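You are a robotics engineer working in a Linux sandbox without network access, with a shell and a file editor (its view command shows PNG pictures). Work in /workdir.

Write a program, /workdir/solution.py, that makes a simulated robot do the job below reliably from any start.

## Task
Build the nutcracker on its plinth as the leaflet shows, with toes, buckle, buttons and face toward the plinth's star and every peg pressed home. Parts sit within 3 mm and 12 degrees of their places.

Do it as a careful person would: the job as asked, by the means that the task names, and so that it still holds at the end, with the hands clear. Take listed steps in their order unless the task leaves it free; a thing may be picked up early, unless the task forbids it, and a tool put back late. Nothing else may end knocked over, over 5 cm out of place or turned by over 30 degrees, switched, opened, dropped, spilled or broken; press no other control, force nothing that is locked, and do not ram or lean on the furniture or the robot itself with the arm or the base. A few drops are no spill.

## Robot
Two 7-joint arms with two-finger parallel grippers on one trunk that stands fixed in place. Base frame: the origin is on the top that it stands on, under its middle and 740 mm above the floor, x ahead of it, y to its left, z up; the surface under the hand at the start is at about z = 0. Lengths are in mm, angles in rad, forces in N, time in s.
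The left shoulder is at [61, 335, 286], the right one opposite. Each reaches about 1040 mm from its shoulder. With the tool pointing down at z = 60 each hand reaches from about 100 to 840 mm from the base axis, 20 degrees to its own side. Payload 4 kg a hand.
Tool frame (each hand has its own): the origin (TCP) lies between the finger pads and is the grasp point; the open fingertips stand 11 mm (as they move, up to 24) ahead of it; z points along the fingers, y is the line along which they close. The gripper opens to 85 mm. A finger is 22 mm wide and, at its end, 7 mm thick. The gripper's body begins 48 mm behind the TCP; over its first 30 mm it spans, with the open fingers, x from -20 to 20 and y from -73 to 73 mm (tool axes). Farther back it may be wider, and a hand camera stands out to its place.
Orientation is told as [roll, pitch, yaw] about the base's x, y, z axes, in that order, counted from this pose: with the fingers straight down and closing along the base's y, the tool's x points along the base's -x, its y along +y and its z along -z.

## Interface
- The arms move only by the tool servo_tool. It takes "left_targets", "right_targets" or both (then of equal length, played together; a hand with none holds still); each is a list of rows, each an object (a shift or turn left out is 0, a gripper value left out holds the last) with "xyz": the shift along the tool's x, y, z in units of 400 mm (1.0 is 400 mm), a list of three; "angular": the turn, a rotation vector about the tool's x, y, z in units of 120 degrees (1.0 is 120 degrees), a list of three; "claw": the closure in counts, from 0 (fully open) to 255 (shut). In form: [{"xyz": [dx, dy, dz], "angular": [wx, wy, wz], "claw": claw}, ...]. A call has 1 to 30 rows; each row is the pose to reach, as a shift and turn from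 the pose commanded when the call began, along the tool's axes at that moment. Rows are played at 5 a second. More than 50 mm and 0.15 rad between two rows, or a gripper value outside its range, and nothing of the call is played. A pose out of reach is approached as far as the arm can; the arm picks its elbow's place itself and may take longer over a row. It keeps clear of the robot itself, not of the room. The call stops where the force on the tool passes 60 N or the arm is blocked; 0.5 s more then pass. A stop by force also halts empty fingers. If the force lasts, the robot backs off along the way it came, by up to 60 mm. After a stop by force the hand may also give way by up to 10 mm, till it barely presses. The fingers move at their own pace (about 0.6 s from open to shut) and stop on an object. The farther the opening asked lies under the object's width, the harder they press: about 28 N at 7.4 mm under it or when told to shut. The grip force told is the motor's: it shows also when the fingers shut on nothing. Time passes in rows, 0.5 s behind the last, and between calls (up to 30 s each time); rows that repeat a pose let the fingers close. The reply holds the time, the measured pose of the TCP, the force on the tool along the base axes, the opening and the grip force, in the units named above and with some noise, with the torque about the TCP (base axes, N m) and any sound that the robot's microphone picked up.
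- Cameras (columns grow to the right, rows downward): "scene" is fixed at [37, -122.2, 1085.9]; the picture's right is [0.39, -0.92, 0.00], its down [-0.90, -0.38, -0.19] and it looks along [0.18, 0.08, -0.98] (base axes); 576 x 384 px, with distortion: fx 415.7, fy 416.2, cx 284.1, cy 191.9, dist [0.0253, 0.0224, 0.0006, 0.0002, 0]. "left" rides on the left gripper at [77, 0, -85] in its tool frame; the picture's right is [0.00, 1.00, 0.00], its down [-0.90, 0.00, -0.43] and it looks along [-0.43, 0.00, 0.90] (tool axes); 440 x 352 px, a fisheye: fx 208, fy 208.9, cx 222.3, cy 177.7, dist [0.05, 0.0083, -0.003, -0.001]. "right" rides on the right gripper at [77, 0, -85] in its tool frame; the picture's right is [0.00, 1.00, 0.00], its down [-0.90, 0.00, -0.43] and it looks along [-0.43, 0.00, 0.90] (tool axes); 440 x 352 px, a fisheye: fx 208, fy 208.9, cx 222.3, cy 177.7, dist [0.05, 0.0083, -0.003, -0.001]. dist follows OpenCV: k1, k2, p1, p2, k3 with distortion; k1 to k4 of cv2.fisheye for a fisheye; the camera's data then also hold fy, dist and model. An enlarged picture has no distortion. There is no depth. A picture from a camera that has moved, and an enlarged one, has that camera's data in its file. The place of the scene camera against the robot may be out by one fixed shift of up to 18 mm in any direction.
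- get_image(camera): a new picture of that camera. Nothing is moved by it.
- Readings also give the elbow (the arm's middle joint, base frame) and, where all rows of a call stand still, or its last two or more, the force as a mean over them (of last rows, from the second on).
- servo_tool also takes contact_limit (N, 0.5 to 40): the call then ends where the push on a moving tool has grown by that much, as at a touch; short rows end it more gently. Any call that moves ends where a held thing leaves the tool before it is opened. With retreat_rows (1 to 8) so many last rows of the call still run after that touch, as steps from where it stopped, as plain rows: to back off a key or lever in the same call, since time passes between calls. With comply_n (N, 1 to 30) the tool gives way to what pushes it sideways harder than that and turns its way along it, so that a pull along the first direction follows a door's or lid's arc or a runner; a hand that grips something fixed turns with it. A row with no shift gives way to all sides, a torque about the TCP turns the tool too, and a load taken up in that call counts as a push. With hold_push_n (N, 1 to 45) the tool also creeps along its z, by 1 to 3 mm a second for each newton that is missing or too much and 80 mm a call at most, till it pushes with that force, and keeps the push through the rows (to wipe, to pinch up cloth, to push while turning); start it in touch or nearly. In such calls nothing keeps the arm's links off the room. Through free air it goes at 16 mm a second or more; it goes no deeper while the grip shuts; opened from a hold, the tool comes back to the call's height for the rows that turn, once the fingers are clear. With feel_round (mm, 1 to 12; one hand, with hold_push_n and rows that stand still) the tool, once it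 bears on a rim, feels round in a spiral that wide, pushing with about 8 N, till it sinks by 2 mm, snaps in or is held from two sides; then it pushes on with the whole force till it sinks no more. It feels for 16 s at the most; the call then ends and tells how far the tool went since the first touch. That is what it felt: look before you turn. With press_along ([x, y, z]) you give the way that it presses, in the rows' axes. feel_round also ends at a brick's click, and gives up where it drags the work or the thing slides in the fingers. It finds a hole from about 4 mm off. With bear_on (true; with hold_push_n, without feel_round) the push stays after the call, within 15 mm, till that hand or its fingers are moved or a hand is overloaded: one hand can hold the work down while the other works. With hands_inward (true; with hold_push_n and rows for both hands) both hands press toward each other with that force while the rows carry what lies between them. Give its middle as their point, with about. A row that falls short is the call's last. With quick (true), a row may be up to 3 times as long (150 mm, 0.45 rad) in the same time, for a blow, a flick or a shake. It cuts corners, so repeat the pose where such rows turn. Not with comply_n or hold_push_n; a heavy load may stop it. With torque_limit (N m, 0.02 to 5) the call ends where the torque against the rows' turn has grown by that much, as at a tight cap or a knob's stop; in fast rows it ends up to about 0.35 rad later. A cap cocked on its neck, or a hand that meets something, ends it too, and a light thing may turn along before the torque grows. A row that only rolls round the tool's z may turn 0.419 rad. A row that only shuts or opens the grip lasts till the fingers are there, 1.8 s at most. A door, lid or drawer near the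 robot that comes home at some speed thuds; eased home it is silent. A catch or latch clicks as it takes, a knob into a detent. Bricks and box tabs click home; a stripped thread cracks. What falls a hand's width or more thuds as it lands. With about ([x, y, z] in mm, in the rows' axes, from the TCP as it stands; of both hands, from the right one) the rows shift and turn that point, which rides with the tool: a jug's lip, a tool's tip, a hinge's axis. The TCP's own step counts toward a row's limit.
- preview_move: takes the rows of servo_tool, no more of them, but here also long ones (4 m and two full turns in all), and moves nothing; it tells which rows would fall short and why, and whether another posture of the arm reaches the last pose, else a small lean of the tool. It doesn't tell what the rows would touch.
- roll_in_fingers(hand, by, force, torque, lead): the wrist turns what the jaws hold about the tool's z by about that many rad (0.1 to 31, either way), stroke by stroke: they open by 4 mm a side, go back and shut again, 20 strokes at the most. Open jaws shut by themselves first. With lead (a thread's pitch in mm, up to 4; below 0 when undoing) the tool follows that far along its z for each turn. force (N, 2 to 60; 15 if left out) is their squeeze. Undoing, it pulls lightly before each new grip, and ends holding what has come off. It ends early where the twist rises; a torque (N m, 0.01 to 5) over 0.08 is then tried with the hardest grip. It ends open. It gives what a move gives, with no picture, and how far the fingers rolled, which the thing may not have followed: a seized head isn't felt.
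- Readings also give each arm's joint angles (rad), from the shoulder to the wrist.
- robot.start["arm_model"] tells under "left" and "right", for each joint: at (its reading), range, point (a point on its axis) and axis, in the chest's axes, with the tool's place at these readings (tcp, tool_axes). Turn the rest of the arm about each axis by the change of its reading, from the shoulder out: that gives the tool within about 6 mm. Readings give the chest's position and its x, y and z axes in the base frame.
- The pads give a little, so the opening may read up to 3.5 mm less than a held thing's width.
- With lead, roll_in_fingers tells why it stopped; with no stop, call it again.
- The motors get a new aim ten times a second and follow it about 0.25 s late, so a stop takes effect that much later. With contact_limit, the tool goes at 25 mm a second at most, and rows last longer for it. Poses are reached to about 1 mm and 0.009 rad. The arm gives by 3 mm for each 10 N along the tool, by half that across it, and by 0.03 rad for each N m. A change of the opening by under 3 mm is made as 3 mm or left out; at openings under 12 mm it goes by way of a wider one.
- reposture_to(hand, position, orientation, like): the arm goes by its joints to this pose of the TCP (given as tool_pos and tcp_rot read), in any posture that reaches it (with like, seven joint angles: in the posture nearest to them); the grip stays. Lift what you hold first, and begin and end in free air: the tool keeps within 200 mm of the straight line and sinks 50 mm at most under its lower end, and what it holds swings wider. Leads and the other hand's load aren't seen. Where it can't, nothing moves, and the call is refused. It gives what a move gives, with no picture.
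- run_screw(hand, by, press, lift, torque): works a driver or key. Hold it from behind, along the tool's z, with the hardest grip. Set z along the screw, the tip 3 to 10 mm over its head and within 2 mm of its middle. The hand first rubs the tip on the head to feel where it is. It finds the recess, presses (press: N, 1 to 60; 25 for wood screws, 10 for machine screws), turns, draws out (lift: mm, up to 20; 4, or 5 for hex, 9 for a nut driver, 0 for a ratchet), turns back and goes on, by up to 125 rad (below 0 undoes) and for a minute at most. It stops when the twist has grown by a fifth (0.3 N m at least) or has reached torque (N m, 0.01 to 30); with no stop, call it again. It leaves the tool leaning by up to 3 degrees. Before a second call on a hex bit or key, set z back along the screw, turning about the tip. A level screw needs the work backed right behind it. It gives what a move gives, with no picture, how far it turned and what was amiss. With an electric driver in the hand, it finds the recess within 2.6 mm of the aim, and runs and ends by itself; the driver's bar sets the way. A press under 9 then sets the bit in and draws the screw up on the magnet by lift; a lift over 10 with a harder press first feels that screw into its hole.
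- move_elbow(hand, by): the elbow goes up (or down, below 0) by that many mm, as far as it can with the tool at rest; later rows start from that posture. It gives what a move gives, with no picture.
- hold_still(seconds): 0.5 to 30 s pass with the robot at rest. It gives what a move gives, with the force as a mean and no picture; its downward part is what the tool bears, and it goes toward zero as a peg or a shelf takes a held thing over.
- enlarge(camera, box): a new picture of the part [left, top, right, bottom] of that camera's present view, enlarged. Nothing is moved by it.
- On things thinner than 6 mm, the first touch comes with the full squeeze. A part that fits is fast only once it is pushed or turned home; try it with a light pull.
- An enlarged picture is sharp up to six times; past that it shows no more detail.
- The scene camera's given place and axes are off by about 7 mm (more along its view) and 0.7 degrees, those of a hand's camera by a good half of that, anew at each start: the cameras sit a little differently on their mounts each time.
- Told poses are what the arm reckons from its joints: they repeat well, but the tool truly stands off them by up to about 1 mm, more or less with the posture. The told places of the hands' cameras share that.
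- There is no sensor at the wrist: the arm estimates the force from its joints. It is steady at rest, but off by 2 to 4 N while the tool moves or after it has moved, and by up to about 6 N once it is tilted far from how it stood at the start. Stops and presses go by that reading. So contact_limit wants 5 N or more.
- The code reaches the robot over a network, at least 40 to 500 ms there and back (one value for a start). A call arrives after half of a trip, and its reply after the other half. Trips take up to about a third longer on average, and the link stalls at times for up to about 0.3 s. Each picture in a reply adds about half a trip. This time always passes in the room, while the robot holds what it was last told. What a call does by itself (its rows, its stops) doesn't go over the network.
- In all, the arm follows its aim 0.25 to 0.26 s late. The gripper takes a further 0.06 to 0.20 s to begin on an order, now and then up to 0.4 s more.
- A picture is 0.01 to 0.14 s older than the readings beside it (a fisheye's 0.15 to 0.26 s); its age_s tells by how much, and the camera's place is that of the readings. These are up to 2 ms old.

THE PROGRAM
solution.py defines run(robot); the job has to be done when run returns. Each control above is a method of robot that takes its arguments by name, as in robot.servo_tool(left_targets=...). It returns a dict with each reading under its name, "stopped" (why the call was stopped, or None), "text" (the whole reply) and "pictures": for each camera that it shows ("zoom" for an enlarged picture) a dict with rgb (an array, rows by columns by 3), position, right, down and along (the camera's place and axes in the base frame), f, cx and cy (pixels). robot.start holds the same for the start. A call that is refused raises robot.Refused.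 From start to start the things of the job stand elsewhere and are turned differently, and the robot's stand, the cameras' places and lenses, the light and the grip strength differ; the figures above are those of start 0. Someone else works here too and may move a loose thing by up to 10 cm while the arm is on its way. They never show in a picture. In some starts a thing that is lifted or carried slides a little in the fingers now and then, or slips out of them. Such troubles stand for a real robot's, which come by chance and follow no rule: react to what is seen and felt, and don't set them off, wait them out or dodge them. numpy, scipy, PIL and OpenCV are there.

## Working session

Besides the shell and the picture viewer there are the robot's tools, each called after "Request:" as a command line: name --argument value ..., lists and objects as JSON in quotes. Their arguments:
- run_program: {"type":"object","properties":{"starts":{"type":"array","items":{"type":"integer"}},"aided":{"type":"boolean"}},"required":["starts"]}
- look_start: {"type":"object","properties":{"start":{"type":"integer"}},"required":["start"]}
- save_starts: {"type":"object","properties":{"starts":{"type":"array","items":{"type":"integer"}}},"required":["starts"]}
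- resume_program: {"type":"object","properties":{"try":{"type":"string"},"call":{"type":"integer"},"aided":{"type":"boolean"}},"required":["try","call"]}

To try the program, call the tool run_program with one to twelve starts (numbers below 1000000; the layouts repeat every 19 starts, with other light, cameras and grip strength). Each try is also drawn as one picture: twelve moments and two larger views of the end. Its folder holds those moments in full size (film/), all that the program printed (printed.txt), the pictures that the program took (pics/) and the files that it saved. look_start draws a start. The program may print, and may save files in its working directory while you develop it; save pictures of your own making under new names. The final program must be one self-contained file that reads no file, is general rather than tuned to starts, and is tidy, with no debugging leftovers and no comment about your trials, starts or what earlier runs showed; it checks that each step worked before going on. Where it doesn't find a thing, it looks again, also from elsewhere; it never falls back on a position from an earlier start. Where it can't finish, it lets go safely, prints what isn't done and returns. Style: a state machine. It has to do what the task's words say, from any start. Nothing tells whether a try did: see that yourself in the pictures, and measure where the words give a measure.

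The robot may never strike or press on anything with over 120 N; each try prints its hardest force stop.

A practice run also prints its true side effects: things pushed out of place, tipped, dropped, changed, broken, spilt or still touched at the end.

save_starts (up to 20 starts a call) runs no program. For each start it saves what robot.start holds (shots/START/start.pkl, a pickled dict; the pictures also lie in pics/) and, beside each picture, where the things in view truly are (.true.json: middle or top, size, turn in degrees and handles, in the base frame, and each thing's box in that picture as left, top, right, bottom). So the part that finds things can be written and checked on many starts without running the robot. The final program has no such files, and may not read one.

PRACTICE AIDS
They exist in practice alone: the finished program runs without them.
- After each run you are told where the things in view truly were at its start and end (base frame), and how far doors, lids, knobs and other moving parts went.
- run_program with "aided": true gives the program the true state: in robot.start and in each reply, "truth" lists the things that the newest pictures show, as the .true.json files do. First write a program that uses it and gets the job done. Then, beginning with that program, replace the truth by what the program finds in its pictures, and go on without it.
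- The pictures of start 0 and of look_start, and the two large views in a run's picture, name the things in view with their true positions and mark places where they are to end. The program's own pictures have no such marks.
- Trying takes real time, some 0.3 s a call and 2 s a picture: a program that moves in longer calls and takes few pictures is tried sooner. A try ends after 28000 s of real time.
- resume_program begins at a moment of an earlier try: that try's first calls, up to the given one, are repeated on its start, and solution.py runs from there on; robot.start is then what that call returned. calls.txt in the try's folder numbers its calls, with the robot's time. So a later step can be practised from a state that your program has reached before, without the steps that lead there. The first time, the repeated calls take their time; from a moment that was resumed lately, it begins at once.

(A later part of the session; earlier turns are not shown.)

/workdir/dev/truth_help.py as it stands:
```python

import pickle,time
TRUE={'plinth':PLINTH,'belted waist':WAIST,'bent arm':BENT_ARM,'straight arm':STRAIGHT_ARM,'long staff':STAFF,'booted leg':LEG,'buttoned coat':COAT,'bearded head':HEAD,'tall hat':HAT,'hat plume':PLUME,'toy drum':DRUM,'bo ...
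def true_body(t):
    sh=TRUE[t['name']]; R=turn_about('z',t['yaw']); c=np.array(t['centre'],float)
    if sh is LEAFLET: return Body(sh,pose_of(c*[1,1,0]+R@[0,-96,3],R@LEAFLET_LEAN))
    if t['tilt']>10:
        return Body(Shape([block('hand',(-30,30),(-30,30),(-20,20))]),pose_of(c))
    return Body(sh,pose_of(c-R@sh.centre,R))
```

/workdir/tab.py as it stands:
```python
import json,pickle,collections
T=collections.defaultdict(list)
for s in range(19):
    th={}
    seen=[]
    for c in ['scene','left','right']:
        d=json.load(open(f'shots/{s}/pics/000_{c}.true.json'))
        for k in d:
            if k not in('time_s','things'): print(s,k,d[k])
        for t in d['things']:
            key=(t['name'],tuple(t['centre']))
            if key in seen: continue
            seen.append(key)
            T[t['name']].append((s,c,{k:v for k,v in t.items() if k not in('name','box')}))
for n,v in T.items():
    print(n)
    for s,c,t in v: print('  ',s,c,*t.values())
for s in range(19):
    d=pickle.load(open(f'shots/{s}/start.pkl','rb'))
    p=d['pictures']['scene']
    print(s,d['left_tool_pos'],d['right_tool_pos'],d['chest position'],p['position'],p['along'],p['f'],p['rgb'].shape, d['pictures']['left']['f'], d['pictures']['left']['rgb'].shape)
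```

```bash
cd /workdir/dev; cat hooks.py dv.py; cd ..; python3 tab.py | cut -c1-220 | head -80
```

```text
# ======== dev hooks
import time,pickle,traceback,os
np.set_printoptions(precision=1,suppress=True,linewidth=200)
_L=open('log.txt','w'); _S=dict(n=0,calls=0,job=None,t0=time.time()); _DUMP=[]
def log(*a): print(*a,file=_L,flush=True)
def _overlay(view,bodies,others=[]):
    im=view.rgb.copy()
    for b,c in zip(bodies,[(0,255,255),(255,0,255),(255,255,0)]*9):
        P=visible_edges(view,b,[o for o in bodies if o is not b]+others,2.0)[0]
        for u in view.project(carry(b.pose,P)): cv2.circle(im,(int(u[0]*16),int(u[1]*16)),9,c,-1,cv2.LINE_AA,4)
    return im
def _save(tag,views,bodies,others=[]):
    _S['n']+=1; name=f"o{_S['n']:03d}_{tag}.jpg".replace(' ','_')
    cv2.imwrite(name,np.hstack([_overlay(v,bodies,others) for v in views])[...,::-1],[1,88]); return name[:4]
def _wrap(cls,name,after=None,before=None):
    f=getattr(cls,name)
    def g(*a,**k):
        if before: before(*a,**k)
        r=f(*a,**k)
        if after: after(r,*a,**k)
        return r
    g.__name__=name; setattr(cls,name,g)
_call=Link.call
def call(self,control,**k):
    _S['calls']+=1
    try: r=_call(self,control,**k)
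    except Setback as e: log('   REFUSED',e); raise
    h=k.get('hand') or k.get('camera') or ('left' if 'left_targets' in k else 'right')
    for t in r.get('truth') or []: _S[t['name']]=t
    if control=='servo_tool':
        rows=k[h+'_targets']
        if r['stopped'] or r.get('heard') or 'claw' in rows[0] or k.get('contact_limit',9)!=9:
            j=_S['job']; a=[a for a in j.arms if a.hand==h][0]; off=''
            if a.load and j.spot is not None and 'claw' not in rows[0]: off=j.offset(a.pose@a.grip)[0]
            log(f"    #{_S['calls']} {h[0]} lim={k.get('contact_limit')} claw={rows[0].get('claw')} w={r[h+'_grip_width']} F={np.array(r[h+'_force'])} off={off} {str(r['stopped'] or '')[:70]} {r.get('heard') or ''}")
    elif r.get('stopped') or r.get('heard'): log(f"    #{_S['calls']} {control} {r.get('stopped')} {r.get('heard')}")
    return r
Link.call=call
for _n in 'survey choose locate pick inspect carry lay_down align insert verify press recover finish'.split():
    def _b(job,*a,_n=_n): _S['job']=job; log(f"{_n.upper()} {job.part.name if job.part else ''} #{_S['calls']} t={job.link.readings['t']:.0f} real={time.time()-_S['t0']:.0f}",*a)
    _wrap(Job,_n,before=_b)
def _d(b): return f"{b.centre} tilt {degrees_between(b.pose[:3,2],UP):.0f}"
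_wrap(Room,'find_parts',lambda r,room,views,parts:[log('  ',room.extent.ravel(),'figure',room.figure.pose[:3,3],[b.centre for b in room.boards]),log('  ','; '.join(f"{p.name} {_d(p.body) if p.body else None}" for p in parts)),[_save('survey',views[k:k+4],room.scene()[4:],room.scene()[:4]) for k in range(0,len(views),4)]])
_wrap(Job,'calibrate',lambda r,job,arm:log('   mount',(inverse(CAMERA_MOUNT)@arm.mount)[:3,3],job.room.figure.pose[:3,3]))
def _dump(tag,room,part,views,**k):
    if DUMP:
        B=lambda b:(b.shape.bulks,[(s.corners,s.paint) for s in b.shape.solids],b.pose) if b.shape not in _NAMED else (_NAMED[b.shape],b.pose)
        pickle.dump(dict(tag=tag,part=part.name,views=[dict(rgb=v.rgb,f=v.f,cx=v.middle[0],cy=v.middle[1],pose=v.pose,hiders=[B(b) for b in v.hiders]) for v in views],cast=room.usual_cast,
          scene=[B(b) for b in room.scene([room.figure,part.body])],figure=B(room.figure),**k),open(f"d{_S['n']+1:03d}.pkl",'wb'))
_NAMED={v:k for k,v in globals().items() if isinstance(v,Shape)}
_judge=judge
def judge(*a,**k):
    t=_judge(*a,**k); _S.setdefault('trials',[]).append(t); return t
def _tr():
    T=_S.pop('trials',[]); b=max(T,key=lambda t:t.score) if T else None
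    return f"first {T[0].share:.2f}/{T[0].quality:.1f}"+(f" best[{[t is b for t in T].index(True)}] {b.share:.2f}/{b.quality:.1f}" if len(T)>1 else '') if T else ''
_wrap(Room,'pin_down',lambda r,room,part,views,*a:log('   pin',_save('pin_'+part.name,views,[part.body],room.scene([part.body])),r and round(r,0),_d(part.body),_tr()),before=lambda room,part,views,*a:[_S.pop('trials',0),_dump('pin',room,part,views,pose=part.body.pose)])
_follow=Room.follow
def follow(room,part,pose,views,scene):
    _S.pop('trials',0)
    if not _S.get('ing'): _dump('follow',room,part,views,pose=pose)
    r=_follow(room,part,pose,views,scene); c=pose_of(part.shape.centre)
    _S['fol']=f"{_tr()} moved {np.array(gap_between(r@c,pose@c)) if r is not None else None}"
    if not _S.get('ing'): log('   follow',_save('follow_'+part.name,views,[Body(part.shape,pose if r is None else r)],scene),_S['fol'])
    return r
Room.follow=follow
_gauge=Room.gauge
def gauge(room,part,pose,views):
    _S['ing']=True; r=None; f0=room.figure.pose; _dump('gauge',room,part,views,pose=pose); _S['fol']=''
    try: r=_gauge(room,part,pose,views); return r
    finally:
        _S['ing']=False; o=_S['job'].offset(r) if r is not None else None
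        log('   gauge',_save('gauge_'+part.name,views,[Body(part.shape,pose if r is None else r),room.figure],room.scene([room.figure,part.body])),o and f'off {o[0]} {o[1]:.1f}',f'fig {(room.figure.pose-f0)[:3,3]}',_S['fol'])
Room.gauge=gauge
def _pl(p,*a):
    g=p.grasp; log(f"   plan {p.arm.hand[0]} c={p.cost:.1f} g={g['cost']:.1f} w={g['width']:.0f}+{p.spare} as={g['aside']:.0f} at={g['tool'][:3,3]} lean {degrees_between(p.pick.inner[:3,2],-UP) if p.pick else -1:.0f}/{degrees_between(p.place.inner[:3,2],-UP):.0f} {p.goal.seat or p.goal.pose[:3,3]}")
_wrap(Planner,'plan',_pl)
def run(robot):
    job=Job(robot)
    try: job.run()
    except Exception: log(traceback.format_exc()); print(traceback.format_exc()[-900:])
    log('END t',job.link.readings['t'],'real',round(time.time()-_S['t0']),'calls',_S['calls'])
DUMP=True
import pickle,time,os,glob,sys
_D=os.path.dirname(os.path.abspath(__file__))
for _f in sorted(glob.glob(_D+'/p[0-9]*.py'))+[_D+'/truth_help.py']: exec(compile(open(_f).read(),_f,'exec'))
from PIL import Image,ImageDraw
np.set_printoptions(precision=2,suppress=True,linewidth=170)
def overlay(view,bodies,scale=1,others=[]):
    im=cv2.resize(view.rgb,None,fx=scale,fy=scale,interpolation=cv2.INTER_CUBIC)
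    for b in bodies:
        P=visible_edges(view,b,[o for o in bodies if o is not b]+others,1.0)[0]
        for u in (view.project(carry(b.pose,P))+.5)*scale-.5: cv2.circle(im,(int(u[0]*16),int(u[1]*16)),10,(0,255,255),-1,cv2.LINE_AA,4)
    return im
def sheet(ims,out='/workdir/v/a.png',cols=4,size=440,labels=None):
    rows=(len(ims)+cols-1)//cols; M=Image.new('RGB',(size*cols,size*rows))
    for k,a in enumerate(ims):
        im=Image.fromarray(a); s=size/max(im.size)
        if s!=1: im=im.resize((int(im.width*s),int(im.height*s)),Image.LANCZOS)
        ImageDraw.Draw(im).text((3,3),str(labels[k] if labels else k),fill=(255,0,255)); M.paste(im,((k%cols)*size,(k//cols)*size))
    M.save(out)
class FakeLink:
    def __init__(s,start): s.robot=type('R',(),dict(start=start))(); s.readings=dict(start)
def load(n):
    """data of exp3 -> (views with .tag/.tool, truth)"""
    D=pickle.load(open(glob.glob(f'{_D}/../runs/01[0-9]_start{n}/shots2.pkl')[-1],'rb'))
    link=FakeLink(pickle.load(open(f'{_D}/../shots/{n%19}/start.pkl','rb'))); A={h:Arm(link,h) for h in HANDS}; V=[]
    for s in D['shots']:
        link.readings.update(s['read']); v=View(s,s['tool']@CAMERA_MOUNT,A['left'].bodies()+A['right'].bodies()); v.tag,v.tool,v.hand=s['tag'],s['tool'],s['hand']; V.append(v)
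    return V,D['truth']
def arms_of(n):
    link=FakeLink(pickle.load(open(f'{_D}/../shots/{n%19}/start.pkl','rb'))); A=[Arm(link,h) for h in HANDS]; A[0].other,A[1].other=A[1],A[0]; return A
def err(body,T):
    ts=[t for t in T if TRUE[t['name']] is body.shape]; t=min(ts,key=lambda t:np.linalg.norm(body.centre-t['centre']))
    R=body.pose[:3,:3]; yaw=np.degrees(np.arctan2(R[1,0],R[0,0]))
    return f"d={body.centre-t['centre']} tilt {np.degrees(np.arccos(R[2,2])):.0f}/{t['tilt']} yaw {yaw:.0f}/{t['yaw']:.0f}"
plinth
   0 scene [317.0, -23.0, 12.0] [140.0, 100.0, 24.0] -45.0 0 [0.0, 24.0]
   1 scene [386.0, -29.0, 12.0] [140.0, 100.0, 24.0] -87.0 0 [0.0, 24.0]
   2 scene [202.0, 107.0, 12.0] [140.0, 100.0, 24.0] 125.0 0 [0.0, 24.0]
   3 scene [400.0, -69.0, 12.0] [140.0, 100.0, 24.0] -144.0 0 [0.0, 24.0]
   4 scene [386.0, 37.0, 12.0] [140.0, 100.0, 24.0] 68.0 0 [0.0, 24.0]
   5 scene [235.0, 97.0, 12.0] [140.0, 100.0, 24.0] 56.0 0 [0.0, 24.0]
   6 scene [328.0, -62.0, 12.0] [140.0, 100.0, 24.0] 28.0 0 [0.0, 24.0]
   7 scene [369.0, -91.0, 12.0] [140.0, 100.0, 24.0] 71.0 0 [0.0, 24.0]
   8 scene [310.0, -78.0, 12.0] [140.0, 100.0, 24.0] -29.0 0 [0.0, 24.0]
   9 scene [402.0, -2.0, 12.0] [140.0, 100.0, 24.0] 178.0 0 [0.0, 24.0]
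   10 scene [431.0, 4.0, 12.0] [140.0, 100.0, 24.0] -61.0 0 [0.0, 24.0]
   11 scene [312.0, -14.0, 12.0] [140.0, 100.0, 24.0] 10.0 0 [0.0, 24.0]
   12 scene [296.0, -17.0, 12.0] [140.0, 100.0, 24.0] 12.0 0 [0.0, 24.0]
   13 scene [336.0, -77.0, 12.0] [140.0, 100.0, 24.0] -177.0 0 [0.0, 24.0]
   14 scene [398.0, 4.0, 12.0] [140.0, 100.0, 24.0] -22.0 0 [0.0, 24.0]
   15 scene [347.0, -26.0, 12.0] [140.0, 100.0, 24.0] -169.0 0 [0.0, 24.0]
   16 scene [368.0, 128.0, 12.0] [140.0, 100.0, 24.0] 177.0 0 [0.0, 24.0]
   17 scene [312.0, -38.0, 12.0] [140.0, 100.0, 24.0] 42.0 0 [0.0, 24.0]
   18 scene [343.0, 40.0, 12.0] [140.0, 100.0, 24.0] -12.0 0 [0.0, 24.0]
belted waist
   0 scene [345.0, 176.0, 28.0] [62.0, 42.0, 26.0] -42.0 0 [15.0, 41.0]
   1 scene [394.0, 262.0, 28.0] [62.0, 42.0, 26.0] 75.0 0 [15.0, 41.0]
   2 scene [275.0, 378.0, 28.0] [62.0, 42.0, 26.0] 13.0 0 [15.0, 41.0]
   3 scene [299.0, 190.0, 28.0] [62.0, 42.0, 26.0] -14.0 0 [15.0, 41.0]
   4 scene [366.0, 357.0, 28.0] [62.0, 42.0, 26.0] 127.0 0 [15.0, 41.0]
   5 scene [216.0, 285.0, 28.0] [62.0, 42.0, 26.0] 29.0 0 [15.0, 41.0]
   6 scene [277.0, 163.0, 28.0] [62.0, 42.0, 26.0] -139.0 0 [15.0, 41.0]
   7 scene [270.0, 135.0, 28.0] [62.0, 42.0, 26.0] -90.0 0 [15.0, 41.0]
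   8 scene [200.0, 216.0, 23.0] [62.0, 42.0, 26.0] 57.0 24 [-3.0, 49.0]
   9 scene [297.0, 411.0, 28.0] [62.0, 42.0, 26.0] 126.0 0 [15.0, 41.0]
   10 scene [253.0, 197.0, 24.0] [62.0, 42.0, 26.0] -180.0 23 [0.0, 48.0]
   11 scene [350.0, 180.0, 28.0] [62.0, 42.0, 26.0] -93.0 0 [15.0, 41.0]
   12 scene [253.0, 262.0, 23.0] [62.0, 42.0, 26.0] 78.0 32 [-3.0, 49.0]
   13 scene [347.0, 163.0, 28.0] [62.0, 42.0, 26.0] -179.0 0 [15.0, 41.0]
   14 scene [343.0, 179.0, 28.0] [62.0, 42.0, 26.0] -38.0 0 [15.0, 41.0]
   15 scene [380.0, 176.0, 28.0] [62.0, 42.0, 26.0] -20.0 0 [15.0, 41.0]
   16 scene [343.0, 419.0, 28.0] [62.0, 42.0, 26.0] 91.0 0 [15.0, 41.0]
   17 scene [270.0, 185.0, 28.0] [62.0, 42.0, 26.0] -90.0 0 [15.0, 41.0]
   18 scene [275.0, 291.0, 28.0] [62.0, 42.0, 26.0] -127.0 0 [15.0, 41.0]
bent arm
   0 scene [419.0, -242.0, 54.0] [34.0, 45.0, 49.0] -87.0 2 [29.0, 79.0]
   1 scene [422.0, -241.0, 54.0] [34.0, 45.0, 49.0] -90.0 2 [29.0, 79.0]
   2 scene [326.0, -150.0, 54.0] [34.0, 45.0, 49.0] -93.0 2 [29.0, 79.0]
   3 scene [425.0, -233.0, 54.0] [34.0, 45.0, 49.0] -87.0 2 [29.0, 79.0]
   4 scene [422.0, -141.0, 54.0] [34.0, 45.0, 49.0] -90.0 2 [29.0, 79.0]
   5 scene [372.0, -141.0, 54.0] [34.0, 45.0, 49.0] -90.0 2 [29.0, 79.0]
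   6 scene [397.0, -290.0, 54.0] [34.0, 45.0, 49.0] -89.0 2 [29.0, 79.0]
   7 scene [372.0, -291.0, 54.0] [34.0, 45.0, 49.0] -90.0 2 [29.0, 79.0]
   8 scene [372.0, -241.0, 54.0] [34.0, 45.0, 49.0] -90.0 2 [29.0, 79.0]
   9 scene [438.0, -164.0, 54.0] [34.0, 45.0, 49.0] -90.0 2 [29.0, 79.0]
   10 scene [422.0, -241.0, 54.0] [34.0, 45.0, 49.0] -90.0 2 [29.0, 79.0]
   11 scene [424.0, -249.0, 54.0] [34.0, 45.0, 49.0] -87.0 2 [29.0, 79.0]
   12 scene [422.0, -191.0, 54.0] [34.0, 45.0, 49.0] -90.0 2 [29.0, 79.0]
   13 scene [447.0, -298.0, 54.0] [34.0, 45.0, 49.0] -92.0 2 [29.0, 79.0]
   14 scene [427.0, -248.0, 54.0] [34.0, 45.0, 49.0] -92.0 2 [29.0, 79.0]
   15 scene [422.0, -241.0, 54.0] [34.0, 45.0, 49.0] -90.0 2 [29.0, 79.0]
   16 scene [422.0, -41.0, 54.0] [34.0, 45.0, 49.0] -90.0 2 [29.0, 79.0]
   17 scene [358.0, -239.0, 54.0] [34.0, 45.0, 49.0] -84.0 2 [29.0, 79.0]
   18 scene [368.0, -175.0, 54.0] [34.0, 45.0, 49.0] -89.0 2 [29.0, 79.0]
straight arm
   0 scene [437.0, -308.0, 49.0] [34.0, 18.0, 60.0] -87.0 1 [19.0, 79.0]
   1 scene [435.0, -308.0, 49.0] [34.0, 18.0, 60.0] -90.0 1 [19.0, 79.0]
   2 scene [336.0, -217.0, 49.0] [34.0, 18.0, 60.0] -93.0 1 [19.0, 79.0]
   3 scene [442.0, -299.0, 49.0] [34.0, 18.0, 60.0] -87.0 1 [19.0, 79.0]
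   4 scene [435.0, -209.0, 49.0] [34.0, 18.0, 60.0] -90.0 1 [19.0, 79.0]
   5 scene [385.0, -209.0, 49.0] [34.0, 18.0, 60.0] -90.0 1 [19.0, 79.0]
   6 scene [411.0, -357.0, 49.0] [34.0, 18.0, 60.0] -89.0 1 [19.0, 79.0]
   7 scene [385.0, -358.0, 49.0] [34.0, 18.0, 60.0] -90.0 1 [19.0, 79.0]
   8 scene [385.0, -308.0, 49.0] [34.0, 18.0, 60.0] -90.0 1 [19.0, 79.0]
   9 scene [452.0, -231.0, 49.0] [34.0, 18.0, 60.0] -90.0 1 [19.0, 79.0]
   10 scene [435.0, -308.0, 49.0] [34.0, 18.0, 60.0] -90.0 1 [19.0, 79.0]
   11 scene [441.0, -315.0, 49.0] [34.0, 18.0, 60.0] -87.0 1 [19.0, 79.0]
   12 scene [435.0, -258.0, 49.0] [34.0, 18.0, 60.0] -90.0 1 [19.0, 79.0]
   13 scene [457.0, -366.0, 49.0] [34.0, 18.0, 60.0] -92.0 1 [19.0, 79.0]
   14 scene [438.0, -316.0, 49.0] [34.0, 18.0, 60.0] -92.0 1 [19.0, 79.0]
   15 scene [435.0, -309.0, 49.0] [34.0, 18.0, 60.0] -90.0 1 [19.0, 79.0]
   16 scene [435.0, -109.0, 49.0] [34.0, 18.0, 60.0] -90.0 1 [19.0, 79.0]
   17 scene [379.0, -304.0, 49.0] [34.0, 18.0, 60.0] -84.0 1 [19.0, 79.0]
   18 scene [382.0, -242.0, 49.0] [34.0, 18.0, 60.0] -89.0 1 [19.0, 79.0]
```

Request:
run_program --starts '[0,4]' --aided true

```text
start 0: the program ran to its end; ended at 1080 s after 585 calls; force stops 0; side effects: none; picture: runs/012_start0/film.png
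truly, at the start (base frame, mm): plinth middle [317.0, -23.0, 12.0], turned -45.0 degrees; belted waist middle [345.0, 176.0, 28.0], turned -42.0 degrees; bent arm middle [419.0, -242.0, 54.0], turned -87.0 degrees; straight arm middle [437.0, -308.0, 49.0], turned -87.0 degrees; long staff middle [443.0, -414.0, 96.0], turned -87.0 degrees; booted leg middle [190.0, 388.0, 10.0], turned 97.0 degrees; booted leg middle [306.0, 267.0, 46.0], turned -95.0 degrees; buttoned coat middle [413.0, 154.0, 34.0], turned -95.0 degrees; bearded head middle [469.0, 414.0, 17.0], turned 161.0 degrees; tall hat middle [154.0, -192.0, 20.0], turned -118.0 degrees; hat plume middle [215.0, -328.0, 8.0], turned -118.0 degrees; toy drum middle [317.0, -316.0, 23.0], turned -87.0 degrees; nutcracker leaflet middle [621.0, -4.0, 133.0], turned -90.0 degrees; body board middle [369.0, 227.0, 8.0], turned -95.0 degrees; head board middle [378.0, -323.0, 37.0], turned -87.0 degrees
truly, at the end (base frame, mm): plinth middle [477.0, 416.0, 34.0], turned -59.0 degrees; belted waist middle [344.0, 175.0, 28.0], turned -42.0 degrees; bent arm middle [419.0, -242.0, 54.0], turned -87.0 degrees; straight arm middle [437.0, -308.0, 49.0], turned -87.0 degrees; long staff middle [443.0, -414.0, 96.0], turned -87.0 degrees; booted leg middle [220.0, 484.0, 10.0], turned -82.0 degrees; booted leg middle [306.0, 266.0, 46.0], turned -95.0 degrees; buttoned coat middle [412.0, 152.0, 34.0], turned -95.0 degrees; bearded head middle [458.0, 369.0, 17.0], turned 85.0 degrees; tall hat middle [154.0, -192.0, 20.0], turned -118.0 degrees; hat plume middle [215.0, -328.0, 8.0], turned -118.0 degrees; toy drum middle [317.0, -316.0, 23.0], turned -87.0 degrees; head board middle [378.0, -323.0, 37.0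], turned -87.0 degrees; body board middle [368.0, 225.0, 8.0], turned -95.0 degrees
first leg: it does not show in the hand
first leg: the figure is not where it was
first leg: the figure is not where it was
first leg: the figure is not where it was
first leg: it does not show in the hand
first leg: the figure is not where it was
first leg: the figure is not where it was
first leg: the figure is not where it was
first leg: the figure is not where it was
first leg: the figure is not where it was
first leg: it does not show in the hand
first leg: the figure is not where it was
Not done: first leg, second leg, drum, waist, coat, straight arm, bent arm, head, hat, plume, staff

start 4: the program ran to its end; ended at 1335 s after 758 calls; force stops 0; side effects: none; picture: runs/012_start4/film.png
truly, at the start (base frame, mm): plinth middle [386.0, 37.0, 12.0], turned 68.0 degrees; belted waist middle [366.0, 357.0, 28.0], turned 127.0 degrees; bent arm middle [422.0, -141.0, 54.0], turned -90.0 degrees; straight arm middle [435.0, -209.0, 49.0], turned -90.0 degrees; long staff middle [435.0, -315.0, 96.0], turned -90.0 degrees; booted leg middle [172.0, 188.0, 10.0], turned -143.0 degrees; booted leg middle [212.0, 322.0, 10.0], turned -97.0 degrees; buttoned coat middle [506.0, 210.0, 27.0], turned 86.0 degrees; bearded head middle [346.0, 537.0, 17.0], turned 2.0 degrees; tall hat middle [235.0, -112.0, 20.0], turned -92.0 degrees; hat plume middle [315.0, -290.0, 24.0], turned -90.0 degrees; toy drum middle [127.0, -246.0, 18.0], turned -31.0 degrees; nutcracker leaflet middle [625.0, 65.0, 133.0], turned -90.0 degrees; body board middle [375.0, 350.0, 8.0], turned -90.0 degrees; head board middle [375.0, -220.0, 37.0], turned -90.0 degrees
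truly, at the end (base frame, mm): plinth middle [386.0, 37.0, 12.0], turned 68.0 degrees; belted waist middle [375.0, 42.0, 99.0], turned 69.0 degrees; bent arm middle [376.0, 6.0, 141.0], turned 69.0 degrees; straight arm middle [387.0, 71.0, 136.0], turned 69.0 degrees; long staff middle [435.0, -315.0, 96.0], turned -90.0 degrees; booted leg middle [375.0, 28.0, 55.0], turned 69.0 degrees; booted leg middle [385.0, 52.0, 55.0], turned 69.0 degrees; buttoned coat middle [375.0, 41.0, 131.0], turned 69.0 degrees; bearded head middle [502.0, 278.0, 17.0], turned 173.0 degrees; tall hat middle [235.0, -112.0, 20.0], turned -92.0 degrees; hat plume middle [315.0, -290.0, 24.0], turned -90.0 degrees; toy drum middle [423.0, 70.0, 32.0], turned -23.0 degrees; body board middle [375.0, 350.0, 8.0], turned -90.0 degrees; head board middle [375.0, -220.0, 37.0], turned -90.0 degrees
second leg: no grasp suits
second leg: no grasp suits
second leg: no grasp suits
second leg: no grasp suits
second leg: no grasp suits
second leg: no grasp suits
head: reposture_to was refused: it found no way there; nothing moved
head: reposture_to was refused: it found no way there; nothing moved
head: reposture_to was refused: it found no way there; nothing moved
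head: reposture_to was refused: it found no way there; nothing moved
head: reposture_to was refused: it found no way there; nothing moved
head: reposture_to was refused: it found no way there; nothing moved
head: reposture_to was refused: it found no way there; nothing moved
head: reposture_to was refused: it found no way there; nothing moved
head: reposture_to was refused: it found no way there; nothing moved
head: reposture_to was refused: it found no way there; nothing moved
head: reposture_to was refused: it found no way there; nothing moved
Not done: head, hat, plume, staff
```

```bash
cd /workdir/runs; du -sh 012_start*; cut -c1-230 012_start0/log.txt | head -70; ls 012_start0 | head -30
```

```text
75M	012_start0
129M	012_start4
SURVEY  #0 t=0 real=0
   [ -50.  755. -655.  615.] figure [318.9 -21.1  -0. ] [array([ 378. , -319.7,   36.5]), array([372. , 228.5,   7.5])]
   first leg [193.9 393.5   9.4] tilt 88; second leg [311.3 270.4  44.7] tilt 0; drum [ 316.7 -314.    21.3] tilt 1; waist [348.2 178.4  27.2] tilt 1; coat [417.9 157.6  33.5] tilt 1; straight arm [ 436.9 -305.9   49. ] tilt 1; be
   mount [-0.4  0.  -1.8] [316.6 -22.7  -0.2]
   mount [ 3.  -3.1 -4.3] [317.6 -22.7   0.1]
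CHOOSE  #81 t=153 real=144
LOCATE first leg #81 t=153 real=144
   pin o004 2116.0 [190.3 388.4  10. ] tilt 89 first 0.70/2.4 best[1] 0.71/2.4
PICK first leg #91 t=173 real=160
   plan l c=5.0 g=2.7 w=22+13.0 as=0 at=[17.1  2.7 66.1] lean 59/30 (-13, 12, 24)
    #92 l lim=None claw=151 w=34.7 F=[ 1.   0.8 -0.1] off=  
   follow o005 first 0.75/2.3 moved [0.5 0.3]
    #102 l lim=None claw=255 w=21.1 F=[ 1.3 -0.9  2.8] off=  
INSPECT first leg #104 t=205 real=187
   follow o006 first 0.79/1.9 moved [0.5 1.4]
CARRY first leg #106 t=206 real=189
   plan l c=0.7 g=0.0 w=22+None as=0 at=[17.7  2.  66. ] lean -1/30 (-13, 12, 24)
ALIGN first leg #112 t=223 real=210
   gauge o007 off [ 0.2  0.1 81.9] 0.9 fig [-0.4  0.5  0.1] first 0.76/0.9 moved [0.3 0.7]
   gauge o008 off [ 0.3 -0.4 22. ] 0.9 fig [-0.1 -0.  -0. ] first 0.78/1.3 moved [0.2 1. ]
INSERT first leg #120 t=230 real=221
    #122 l lim=7 claw=None w=21.1 F=[ 0.5  1.3 -0.8] off=[0.1 0.2 4. ] stopped in row 8 (left hand): the force on the tool changed by as much 
    #123 l lim=18 claw=None w=21.1 F=[-0.5  2.7 16.2] off=[ 0.2 -0.2 -0.3]  snap
   gauge o009 None fig [0. 0. 0.] first 0.74/0.5 moved None
RECOVER first leg #127 t=237 real=233 it does not show in the hand
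CHOOSE first leg #130 t=241 real=238
INSPECT first leg #130 t=241 real=238
   follow o010 first 0.62/0.4 best[0] 0.62/0.4 moved None
CARRY first leg #132 t=242 real=240
   plan l c=0.5 g=0.0 w=22+None as=0 at=[17.5  1.6 65.9] lean -1/30 (-13, 12, 24)
ALIGN first leg #134 t=244 real=243
   gauge o011 None fig [0. 0. 0.] 
RECOVER first leg #138 t=246 real=246 the figure is not where it was
SURVEY first leg #138 t=246 real=246
   [ -50.  755. -655.  615.] figure [576.4 374.4  -0. ] [array([ 378. , -319.7,   36.5]), array([372. , 228.5,   7.5])]
   second leg [623.7 183.2  29.5] tilt 117; drum [ 317.1 -316.4   22.8] tilt 0; waist [ 155.  -188.7   20.3] tilt 21; coat [414.1 154.6  34.8] tilt 0; straight arm [ 436.9 -308.8   48.6] tilt 1; bent arm [ 418.9 -241.5   54.8] til
CHOOSE first leg #179 t=306 real=349
INSPECT first leg #179 t=306 real=349
   follow o015 first 0.12/0.3 best[1] 0.48/0.9 moved [15.6 35.5]
CARRY first leg #180 t=306 real=368
   plan l c=0.4 g=0.0 w=22+None as=0 at=[11.1 -1.  74.8] lean -1/4 (13, 12, 24)
    #185 reposture_to None pop
ALIGN first leg #186 t=338 real=393
   gauge o016 None fig [0. 0. 0.] 
RECOVER first leg #190 t=340 real=396 the figure is not where it was
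SURVEY first leg #190 t=340 real=396
   [ -50.  755. -655.  615.] figure [476.3 416.1   0. ] [array([ 378. , -319.7,   36.5]), array([372. , 228.5,   7.5])]
   second leg [306.1 264.2  46.4] tilt 1; drum [ 587.3 -193.4   14.9] tilt 63; waist [344.7 174.7  27.2] tilt 2; coat [413.2 151.5  34.1] tilt 0; straight arm [ 437.4 -307.7   49.5] tilt 0; bent arm [ 419.7 -240.8   54.4] tilt 0; 
CHOOSE first leg #234 t=413 real=497
INSPECT first leg #234 t=413 real=497
   follow o020 first 0.59/1.0 best[1] 0.63/1.0 moved [ 3.9 18.1]
CARRY first leg #235 t=413 real=509
   plan l c=0.3 g=0.0 w=22+None as=0 at=[ 8.5  2.  75.8] lean -1/10 (-13, 12, 24)
ALIGN first leg #238 t=433 real=520
   gauge o021 None fig [0. 0. 0.] 
RECOVER first leg #242 t=436 real=523 the figure is not where it was
SURVEY first leg #242 t=436 real=523
   [ -50.  755. -655.  615.] figure [478.6 419.6   0. ] [array([ 378. , -319.7,   36.5]), array([372. , 228.5,   7.5])]
   second leg [306.2 265.8  45.7] tilt 0; drum [115.4 141.7  18. ] tilt 37; waist [344.4 174.9  27.8] tilt 3; coat [413.8 152.6  34.1] tilt 1; straight arm [ 437.4 -306.4   48.9] tilt 1; bent arm [ 419.4 -241.8   54.3] tilt 0; hea
CHOOSE first leg #289 t=511 real=623
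INSPECT first leg #289 t=511 real=623
   follow o025 first 0.73/2.3 moved [4.6 2.3]
CARRY first leg #290 t=511 real=638
   plan l c=0.3 g=0.0 w=22+None as=0 at=[ 9.   1.3 71.5] lean -1/10 (-13, 12, 24)
ALIGN first leg #292 t=534 real=647
   gauge o026 None fig [0. 0. 0.] first 0.65/0.7 best[0] 0.65/0.7 moved None
RECOVER first leg #294 t=535 real=649 it does not show in the hand
CHOOSE first leg #294 t=535 real=649
INSPECT first leg #294 t=535 real=649
   follow o027 first 0.71/0.7 moved None
calls.txt
d004.pkl
d005.pkl
d006.pkl
d007.pkl
d008.pkl
d009.pkl
d010.pkl
d011.pkl
d015.pkl
d016.pkl
d020.pkl
d021.pkl
d025.pkl
d026.pkl
d027.pkl
d028.pkl
d032.pkl
d033.pkl
d037.pkl
d038.pkl
d042.pkl
d043.pkl
d047.pkl
d048.pkl
d052.pkl
d053.pkl
d054.pkl
d055.pkl
film
```

```bash
cd /workdir/runs; cut -c1-200 012_start4/log.txt | head -190
```

```text
SURVEY  #0 t=0 real=0
   [ -50.  755. -555.  715.] figure [385.4  34.6  -0. ] [array([ 373.3, -219. ,   36.5]), array([377. , 349.5,   7.5])]
   first leg [214.3 322.6   8.6] tilt 90; second leg [173.7 186.9   9.2] tilt 86; drum [ 126.2 -241.1   17.7] tilt 1; waist [368.2 357.   27.2] tilt 2; coat [510.7 212.9  26.4] tilt 64; straight arm [
   mount [ 2.9 -3.   2.1] [385.9  37.7  -0.2]
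   mount [ 4.8  3.4 -2.3] [385.8  36.9  -0.1]
CHOOSE  #78 t=154 real=147
LOCATE first leg #78 t=154 real=147
   pin o004 1248.0 [212.1 321.5  10.2] tilt 90 first 0.76/2.5 best[9] 0.77/2.5
PICK first leg #87 t=173 real=162
   plan l c=10.8 g=2.6 w=22+13.0 as=0 at=[21.3  3.  46.5] lean 30/30 [200.6  12.   11.2]
    #88 l lim=None claw=151 w=34.3 F=[-1.  -0.7  0.4] off=  
   follow o005 first 0.73/2.6 moved [0.4 1.1]
    #95 l lim=None claw=255 w=20.8 F=[-0.5  0.2  1.2] off=  
INSPECT first leg #97 t=202 real=191
   follow o006 first 0.66/1.3 best[0] 0.66/1.3 moved [0.5 1.5]
CARRY first leg #99 t=203 real=193
   plan l c=6.6 g=0.0 w=22+None as=0 at=[21.2  2.4 46.3] lean -1/30 [200.5  -2.9  11.2]
LAY_DOWN first leg #101 t=210 real=203
    #103 l lim=6 claw=None w=20.8 F=[ 0.5 -0.4  4. ] off=  
    #105 l lim=None claw=161 w=31.6 F=[ 0.8 -0.5  1.1] off=  
LOCATE first leg #107 t=221 real=215
   pin o007 2651.0 [215.   24.1   9.9] tilt 89 first 0.76/2.5 best[1] 0.76/2.5
PICK first leg #113 t=228 real=222
   plan l c=4.4 g=2.0 w=22+13.0 as=0 at=[14.6  2.1 67.6] lean 59/30 (13, 12, 24)
    #114 l lim=None claw=151 w=34.8 F=[-0.2 -1.   0.4] off=  
   follow o008 first 0.73/2.1 moved [0.5 1.2]
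    #124 l lim=None claw=255 w=21.6 F=[-2.8 -0.3  0.9] off=  
INSPECT first leg #126 t=258 real=248
   follow o009 first 0.78/1.9 moved [0.6 1.2]
CARRY first leg #128 t=259 real=250
   plan l c=0.5 g=0.0 w=23+None as=0 at=[14.7  1.6 67.9] lean -1/30 (13, 12, 24)
ALIGN first leg #134 t=278 real=273
   gauge o010 off [-0.2  0.1 82.2] 0.7 fig [ 0.2  0.2 -0.1] first 0.79/1.4 moved [0.5 0.7]
   gauge o011 off [-0.2 -0.2 21.8] 0.7 fig [-0.   0.2  0.1] first 0.79/1.7 moved [0.2 1. ]
INSERT first leg #142 t=285 real=283
    #144 l lim=7 claw=None w=21.6 F=[-1.4 -3.  -0.8] off=[-0.3  0.1  4. ] stopped in row 8 (left hand): the force on the tool changed by as much 
    #145 l lim=18 claw=None w=21.6 F=[-1.9 -2.4  0.6] off=[-0.8  0.1 -0.2] stopped in row 7 (left hand): the force on the tool changed by as much snap
   gauge o012 off [0.2 0.2 0. ] 1.3 fig [-0.1 -0.1 -0. ] first 0.75/1.4 moved [0.6 0.9]
    #151 l lim=None claw=159 w=32.1 F=[-1.6 -1.8  0.5] off=  
VERIFY first leg #153 t=298 real=298
   gauge o013 off [0.2 0.2 0.1] 0.6 fig [ 0.1  0.1 -0.1] first 0.77/2.2 moved [0.4 1.3]
PRESS first leg #156 t=299 real=300
    #157 l lim=None claw=255 w=0.0 F=[-1.9 -3.7 -0.2] off=  
    #163 l lim=20 claw=None w=0.0 F=[ 1.  -1.3  2.2] off= stopped in row 9 (left hand): the force on the tool changed by as much 
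    #164 l lim=14 claw=None w=0.0 F=[-0.3  0.   1.8] off= stopped in row 5 (left hand): the force on the tool changed by as much 
    #165 l lim=14 claw=None w=0.0 F=[-1.3 -1.4  1.8] off= stopped in row 5 (left hand): the force on the tool changed by as much 
VERIFY first leg #167 t=322 real=323
   gauge o014 off [0.1 0.2 0. ] 1.8 fig [-0.1  0.1 -0. ] first 0.71/1.9 moved [0.6 1.9]
CHOOSE first leg #170 t=323 real=325
LOCATE second leg #170 t=323 real=325
   pin o015 1613.0 [172.  187.9  10. ] tilt 89 first 0.72/2.4 best[0] 0.72/2.4
PICK second leg #179 t=340 real=344
RECOVER second leg #179 t=340 real=345 no grasp suits
CHOOSE second leg #179 t=340 real=345
LOCATE second leg #179 t=340 real=345
   pin o016 1507.0 [172.  188.   10.2] tilt 89 first 0.69/2.2 best[0] 0.69/2.2
PICK second leg #186 t=352 real=358
RECOVER second leg #186 t=352 real=360 no grasp suits
CHOOSE second leg #186 t=352 real=360
LOCATE second leg #186 t=352 real=360
   pin o017 1128.0 [171.8 188.3   9.8] tilt 89 first 0.80/2.6 best[0] 0.80/2.6
PICK second leg #194 t=370 real=377
RECOVER second leg #194 t=370 real=379 no grasp suits
CHOOSE second leg #194 t=370 real=379
LOCATE second leg #194 t=370 real=379
   pin o018 1388.0 [171.9 187.9   9.8] tilt 89 first 0.76/2.4 best[0] 0.76/2.4
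PICK second leg #202 t=387 real=395
RECOVER second leg #202 t=387 real=397 no grasp suits
CHOOSE second leg #202 t=387 real=397
LOCATE second leg #202 t=387 real=397
   pin o019 872.0 [171.6 188.   10.8] tilt 89 first 0.81/2.7 best[0] 0.81/2.7
PICK second leg #212 t=410 real=421
   plan r c=13.1 g=1.8 w=22+13.0 as=0 at=[20.4  1.4 57. ] lean 1/1 [175.5  35.2  10.8]
    #213 r lim=None claw=151 w=34.3 F=[ 0.4  2.5 -1.8] off=  
   follow o020 first 0.79/2.7 moved [1.2 4. ]
    #224 r lim=None claw=255 w=21.9 F=[ 1.8  0.9 -0.2] off=  
INSPECT second leg #226 t=441 real=454
   follow o021 first 0.87/2.3 moved [1.3 1.2]
CARRY second leg #228 t=442 real=456
RECOVER second leg #228 t=442 real=457 no grasp suits
CHOOSE second leg #228 t=442 real=457
INSPECT second leg #228 t=442 real=457
   follow o022 first 0.85/2.3 moved [0.1 0.3]
CARRY second leg #229 t=442 real=458
RECOVER second leg #229 t=442 real=458 no grasp suits
CHOOSE second leg #229 t=442 real=458
INSPECT second leg #229 t=442 real=458
   follow o023 first 0.85/2.3 moved [0. 0.]
CARRY second leg #230 t=442 real=459
   plan r c=10.3 g=0.0 w=23+None as=0 at=[20.7  2.  57.1] lean -1/2 [205.4  95.3  10.7]
LAY_DOWN second leg #235 t=462 real=483
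    #237 r lim=6 claw=None w=21.9 F=[-0.2  0.5  1.2] off=[-26.2 176.7 -14.4]  
    #239 r lim=None claw=158 w=32.4 F=[-0.4  0.3  0.4] off=  
LOCATE second leg #241 t=473 real=497
   pin o024 1934.0 [230.4 114.4   9.9] tilt 89 first 0.72/2.5 best[2] 0.71/2.5
PICK second leg #253 t=500 real=525
   plan l c=7.5 g=3.2 w=22+13.0 as=0 at=[13.2  1.9 77.1] lean 59/30 (-13, 12, 24)
    #254 l lim=None claw=151 w=34.8 F=[-1.7 -0.2  0.5] off=  
   follow o025 first 0.74/2.0 moved [0.6 0.1]
    #266 l lim=None claw=255 w=21.6 F=[-0.7 -0.5  1. ] off=  
INSPECT second leg #268 t=534 real=551
   follow o026 first 0.78/2.0 moved [1.  0.8]
CARRY second leg #270 t=535 real=553
   plan l c=1.9 g=0.0 w=23+None as=0 at=[14.1  1.7 76.9] lean -1/30 (-13, 12, 24)
ALIGN second leg #276 t=550 real=569
   gauge o027 off [ 0.6  0.6 96.9] 0.6 fig [-0.1 -0.4  0.1] first 0.72/1.5 moved [0.7 0.4]
   gauge o028 off [-0.2 -0.  22.2] 0.4 fig [-0.   0.1 -0. ] first 0.75/2.0 moved [0.2 0.5]
INSERT second leg #284 t=557 real=580
    #286 l lim=7 claw=None w=21.6 F=[-1.8 -1.6 -2.3] off=[-0.1 -0.1  4.4] stopped in row 8 (left hand): the force on the tool changed by as much 
    #287 l lim=18 claw=None w=21.6 F=[ 0.2 -1.7  0.6] off=[-1.1 -0.2  0.3] stopped in row 7 (left hand): the force on the tool changed by as much snap
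   gauge o029 off [0.  0.3 0.2] 1.5 fig [0.4 0.1 0.1] first 0.72/1.7 moved [0.3 1.4]
    #293 l lim=None claw=159 w=32.4 F=[ 0.3 -1.2  0.8] off=  
VERIFY second leg #295 t=571 real=597
   gauge o030 off [0.  0.3 0.2] 1.4 fig [-0.3 -0.  -0. ] first 0.75/1.9 moved [0.3 0.8]
PRESS second leg #298 t=572 real=599
    #299 l lim=None claw=255 w=0.0 F=[-1.6 -3.3 -1.1] off=  
    #305 l lim=20 claw=None w=0.0 F=[-1.  -1.5  2.5] off= stopped in row 10 (left hand): the force on the tool changed by as muc 
    #306 l lim=14 claw=None w=0.0 F=[-0.4 -1.6  2.6] off= stopped in row 5 (left hand): the force on the tool changed by as much 
    #307 l lim=14 claw=None w=0.0 F=[ 0.2 -2.3  2.7] off= stopped in row 5 (left hand): the force on the tool changed by as much 
VERIFY second leg #309 t=593 real=619
   gauge o031 off [-0.   0.2  0.2] 1.9 fig [-0.2 -0.1 -0. ] first 0.68/1.9 best[0] 0.68/1.9 moved [0.6 1.9]
CHOOSE second leg #312 t=594 real=621
LOCATE drum #312 t=594 real=621
   pin o032 inf [ 127.2 -243.5   21.2] tilt 1 first 0.71/2.1 best[1] 0.73/2.1
PICK drum #319 t=606 real=632
   plan l c=3.7 g=1.3 w=30+13.0 as=0 at=[ 0.7  0.4 31.9] lean 15/15 (44, -22, 24)
    #320 l lim=None claw=127 w=42.4 F=[ 0.6 -2.5 -0.6] off=  
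   follow o033 first 0.81/2.6 moved [2.2 0.7]
    #331 l lim=None claw=255 w=29.7 F=[-0.9 -0.9  1. ] off=  
INSPECT drum #333 t=640 real=660
   follow o034 first 0.85/1.6 moved [1.6 0.3]
CARRY drum #335 t=641 real=661
   plan l c=0.3 g=0.0 w=31+None as=0 at=[ 1.4  0.9 32.5] lean -1/15 (44, -22, 24)
ALIGN drum #343 t=662 real=688
   gauge o035 off [-0.5  1.6 79.7] 0.5 fig [0.4 0.5 0.2] first 0.81/1.6 moved [1.  0.2]
   gauge o036 off [-0.3  0.8 21.7] 0.7 fig [-0.2 -0.4  0.3] first 0.83/2.0 moved [1.4 0.6]
INSERT drum #351 t=669 real=699
    #353 l lim=7 claw=None w=29.7 F=[-1.1 -1.6 -1.8] off=[0.5 0.1 3. ] stopped in row 8 (left hand): the force on the tool changed by as much 
    #354 l lim=18 claw=None w=29.7 F=[-0.2 -1.8  2.6] off=[ 0.3  0.  -0.3] stopped in row 7 (left hand): the force on the tool changed by as much snap
   gauge o037 off [ 0.2  0.4 -0.2] 0.5 fig [-0.1 -0.   0.1] first 0.81/1.9 moved [1.  0.2]
    #360 l lim=None claw=138 w=39.7 F=[ 0.2 -2.3  2.4] off=  
VERIFY drum #362 t=682 real=716
   gauge o038 off [ 0.3 -0.1 -0. ] 0.4 fig [-0.2 -0.1  0.2] first 0.79/2.0 moved [1.6 0.7]
PRESS drum #365 t=684 real=718
    #366 l lim=None claw=255 w=0.0 F=[-0.9 -1.8  0.4] off=  
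    #373 l lim=20 claw=None w=0.0 F=[-0.3 -1.3  1.8] off= stopped in row 10 (left hand): the force on the tool changed by as muc 
    #374 l lim=14 claw=None w=0.0 F=[-0.3 -0.5  1.7] off= stopped in row 5 (left hand): the force on the tool changed by as much 
    #375 l lim=14 claw=None w=0.0 F=[-0.2 -1.6  2.4] off= stopped in row 5 (left hand): the force on the tool changed by as much 
VERIFY drum #377 t=708 real=743
   gauge o039 off [ 0.1 -0.3 -0.3] 0.4 fig [-0.   0.4 -0.1] first 0.75/2.1 moved [0.6 0.3]
CHOOSE drum #384 t=718 real=755
LOCATE waist #384 t=718 real=755
   pin o040 562.0 [366.3 357.1  28. ] tilt 0 first 0.64/2.8 best[0] 0.64/2.8
   pin o041 599.0 [366.1 357.2  28. ] tilt 0 first 0.65/2.9 best[0] 0.65/2.9
   pin o042 1382.0 [366.1 357.1  28. ] tilt 0 first 0.64/2.5 best[0] 0.64/2.5
PICK waist #405 t=766 real=807
   plan l c=2.4 g=1.6 w=38+13.0 as=0 at=[-4.7  0.  40.9] lean 15/15 (0, 12, 86)
    #406 l lim=None claw=106 w=49.7 F=[-2.4 -2.4 -0.3] off=  
   follow o043 first 0.86/2.9 moved [0.3 0.5]
    #414 l lim=None claw=255 w=38.1 F=[-0.2 -0.8  2.7] off=  
INSPECT waist #416 t=790 real=828
   follow o044 first 0.74/2.8 moved [0.2 0.2]
CARRY waist #418 t=792 real=829
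   plan l c=0.3 g=0.0 w=39+None as=0 at=[-5.2  0.1 40.6] lean -1/15 (0, 12, 86)
ALIGN waist #429 t=828 real=870
   gauge o045 off [ 0.1 -0.3 37.6] 0.1 fig [ 0.1  0.  -0.2] first 0.77/2.7 moved [0.3 0.3]
   gauge o046 off [-0.2  0.1 22.2] 0.2 fig [ 0.1 -0.1 -0.1] first 0.78/2.6 moved [0.2 0.1]
INSERT waist #434 t=831 real=876
    #436 l lim=7 claw=None w=38.1 F=[-0.8 -1.4  7.1] off=[ 0.2 -0.3  0.4]  
    #437 l lim=18 claw=None w=38.1 F=[-3.3  1.1 21.8] off=[ 0.4 -0.6  0.1]  
   gauge o047 off [ 0.1 -0.3  0.3] 0.2 fig [ 0.2  0.1 -0.1] first 0.80/2.6 moved [0.1 0.2]
    #442 l lim=None claw=114 w=47.2 F=[-0.1 -1.7  3. ] off=  
VERIFY waist #444 t=844 real=896
   gauge o048 off [-0.2 -0.2  0. ] 0.5 fig [-0.2 -0.1 -0.2] first 0.67/1.9 best[2] 0.67/1.9 moved [0.5 0.4]
PRESS waist #456 t=873 real=917
    #457 l lim=None claw=255 w=0.0 F=[ 0.2 -1.2  0.3] off=  
    #461 l lim=20 claw=None w=0.0 F=[ 0.2 -1.   2.6] off= stopped in row 10 (left hand): the force on the tool changed by as muc 
    #462 l lim=14 claw=None w=0.0 F=[-1.1 -2.2  2.4] off= stopped in row 5 (left hand): the force on the tool changed by as much 
    #463 l lim=14 claw=None w=0.0 F=[-0.2 -1.7  2.4] off= stopped in row 5 (left hand): the force on the tool changed by as much 
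VERIFY waist #465 t=890 real=944
   gauge o049 off [-0.2 -0.2  0.1] 0.2 fig [0.2 0.  0.1] first 0.70/1.8 best[0] 0.70/1.8 moved [0.3 0.2]
CHOOSE waist #468 t=890 real=946
LOCATE coat #468 t=890 real=946
   pin o050 879.0 [506.8 209.7  26.1] tilt 30 first 0.81/2.6 best[0] 0.81/2.6
PICK coat #475 t=900 real=956
   plan l c=2.7 g=0.7 w=62+13.0 as=0 at=[ 0.   2.3 27.9] lean 0/30 (0, 12, 112)
    #476 l lim=None claw=32 w=75.3 F=[-0.8 -2.4  0.4] off=  
   follow o051 first 0.83/2.1 moved [0.6 0.3]
    #484 l lim=None claw=255 w=62.1 F=[-0.3 -0.3 -0.6] off=  
INSPECT coat #486 t=922 real=976
```

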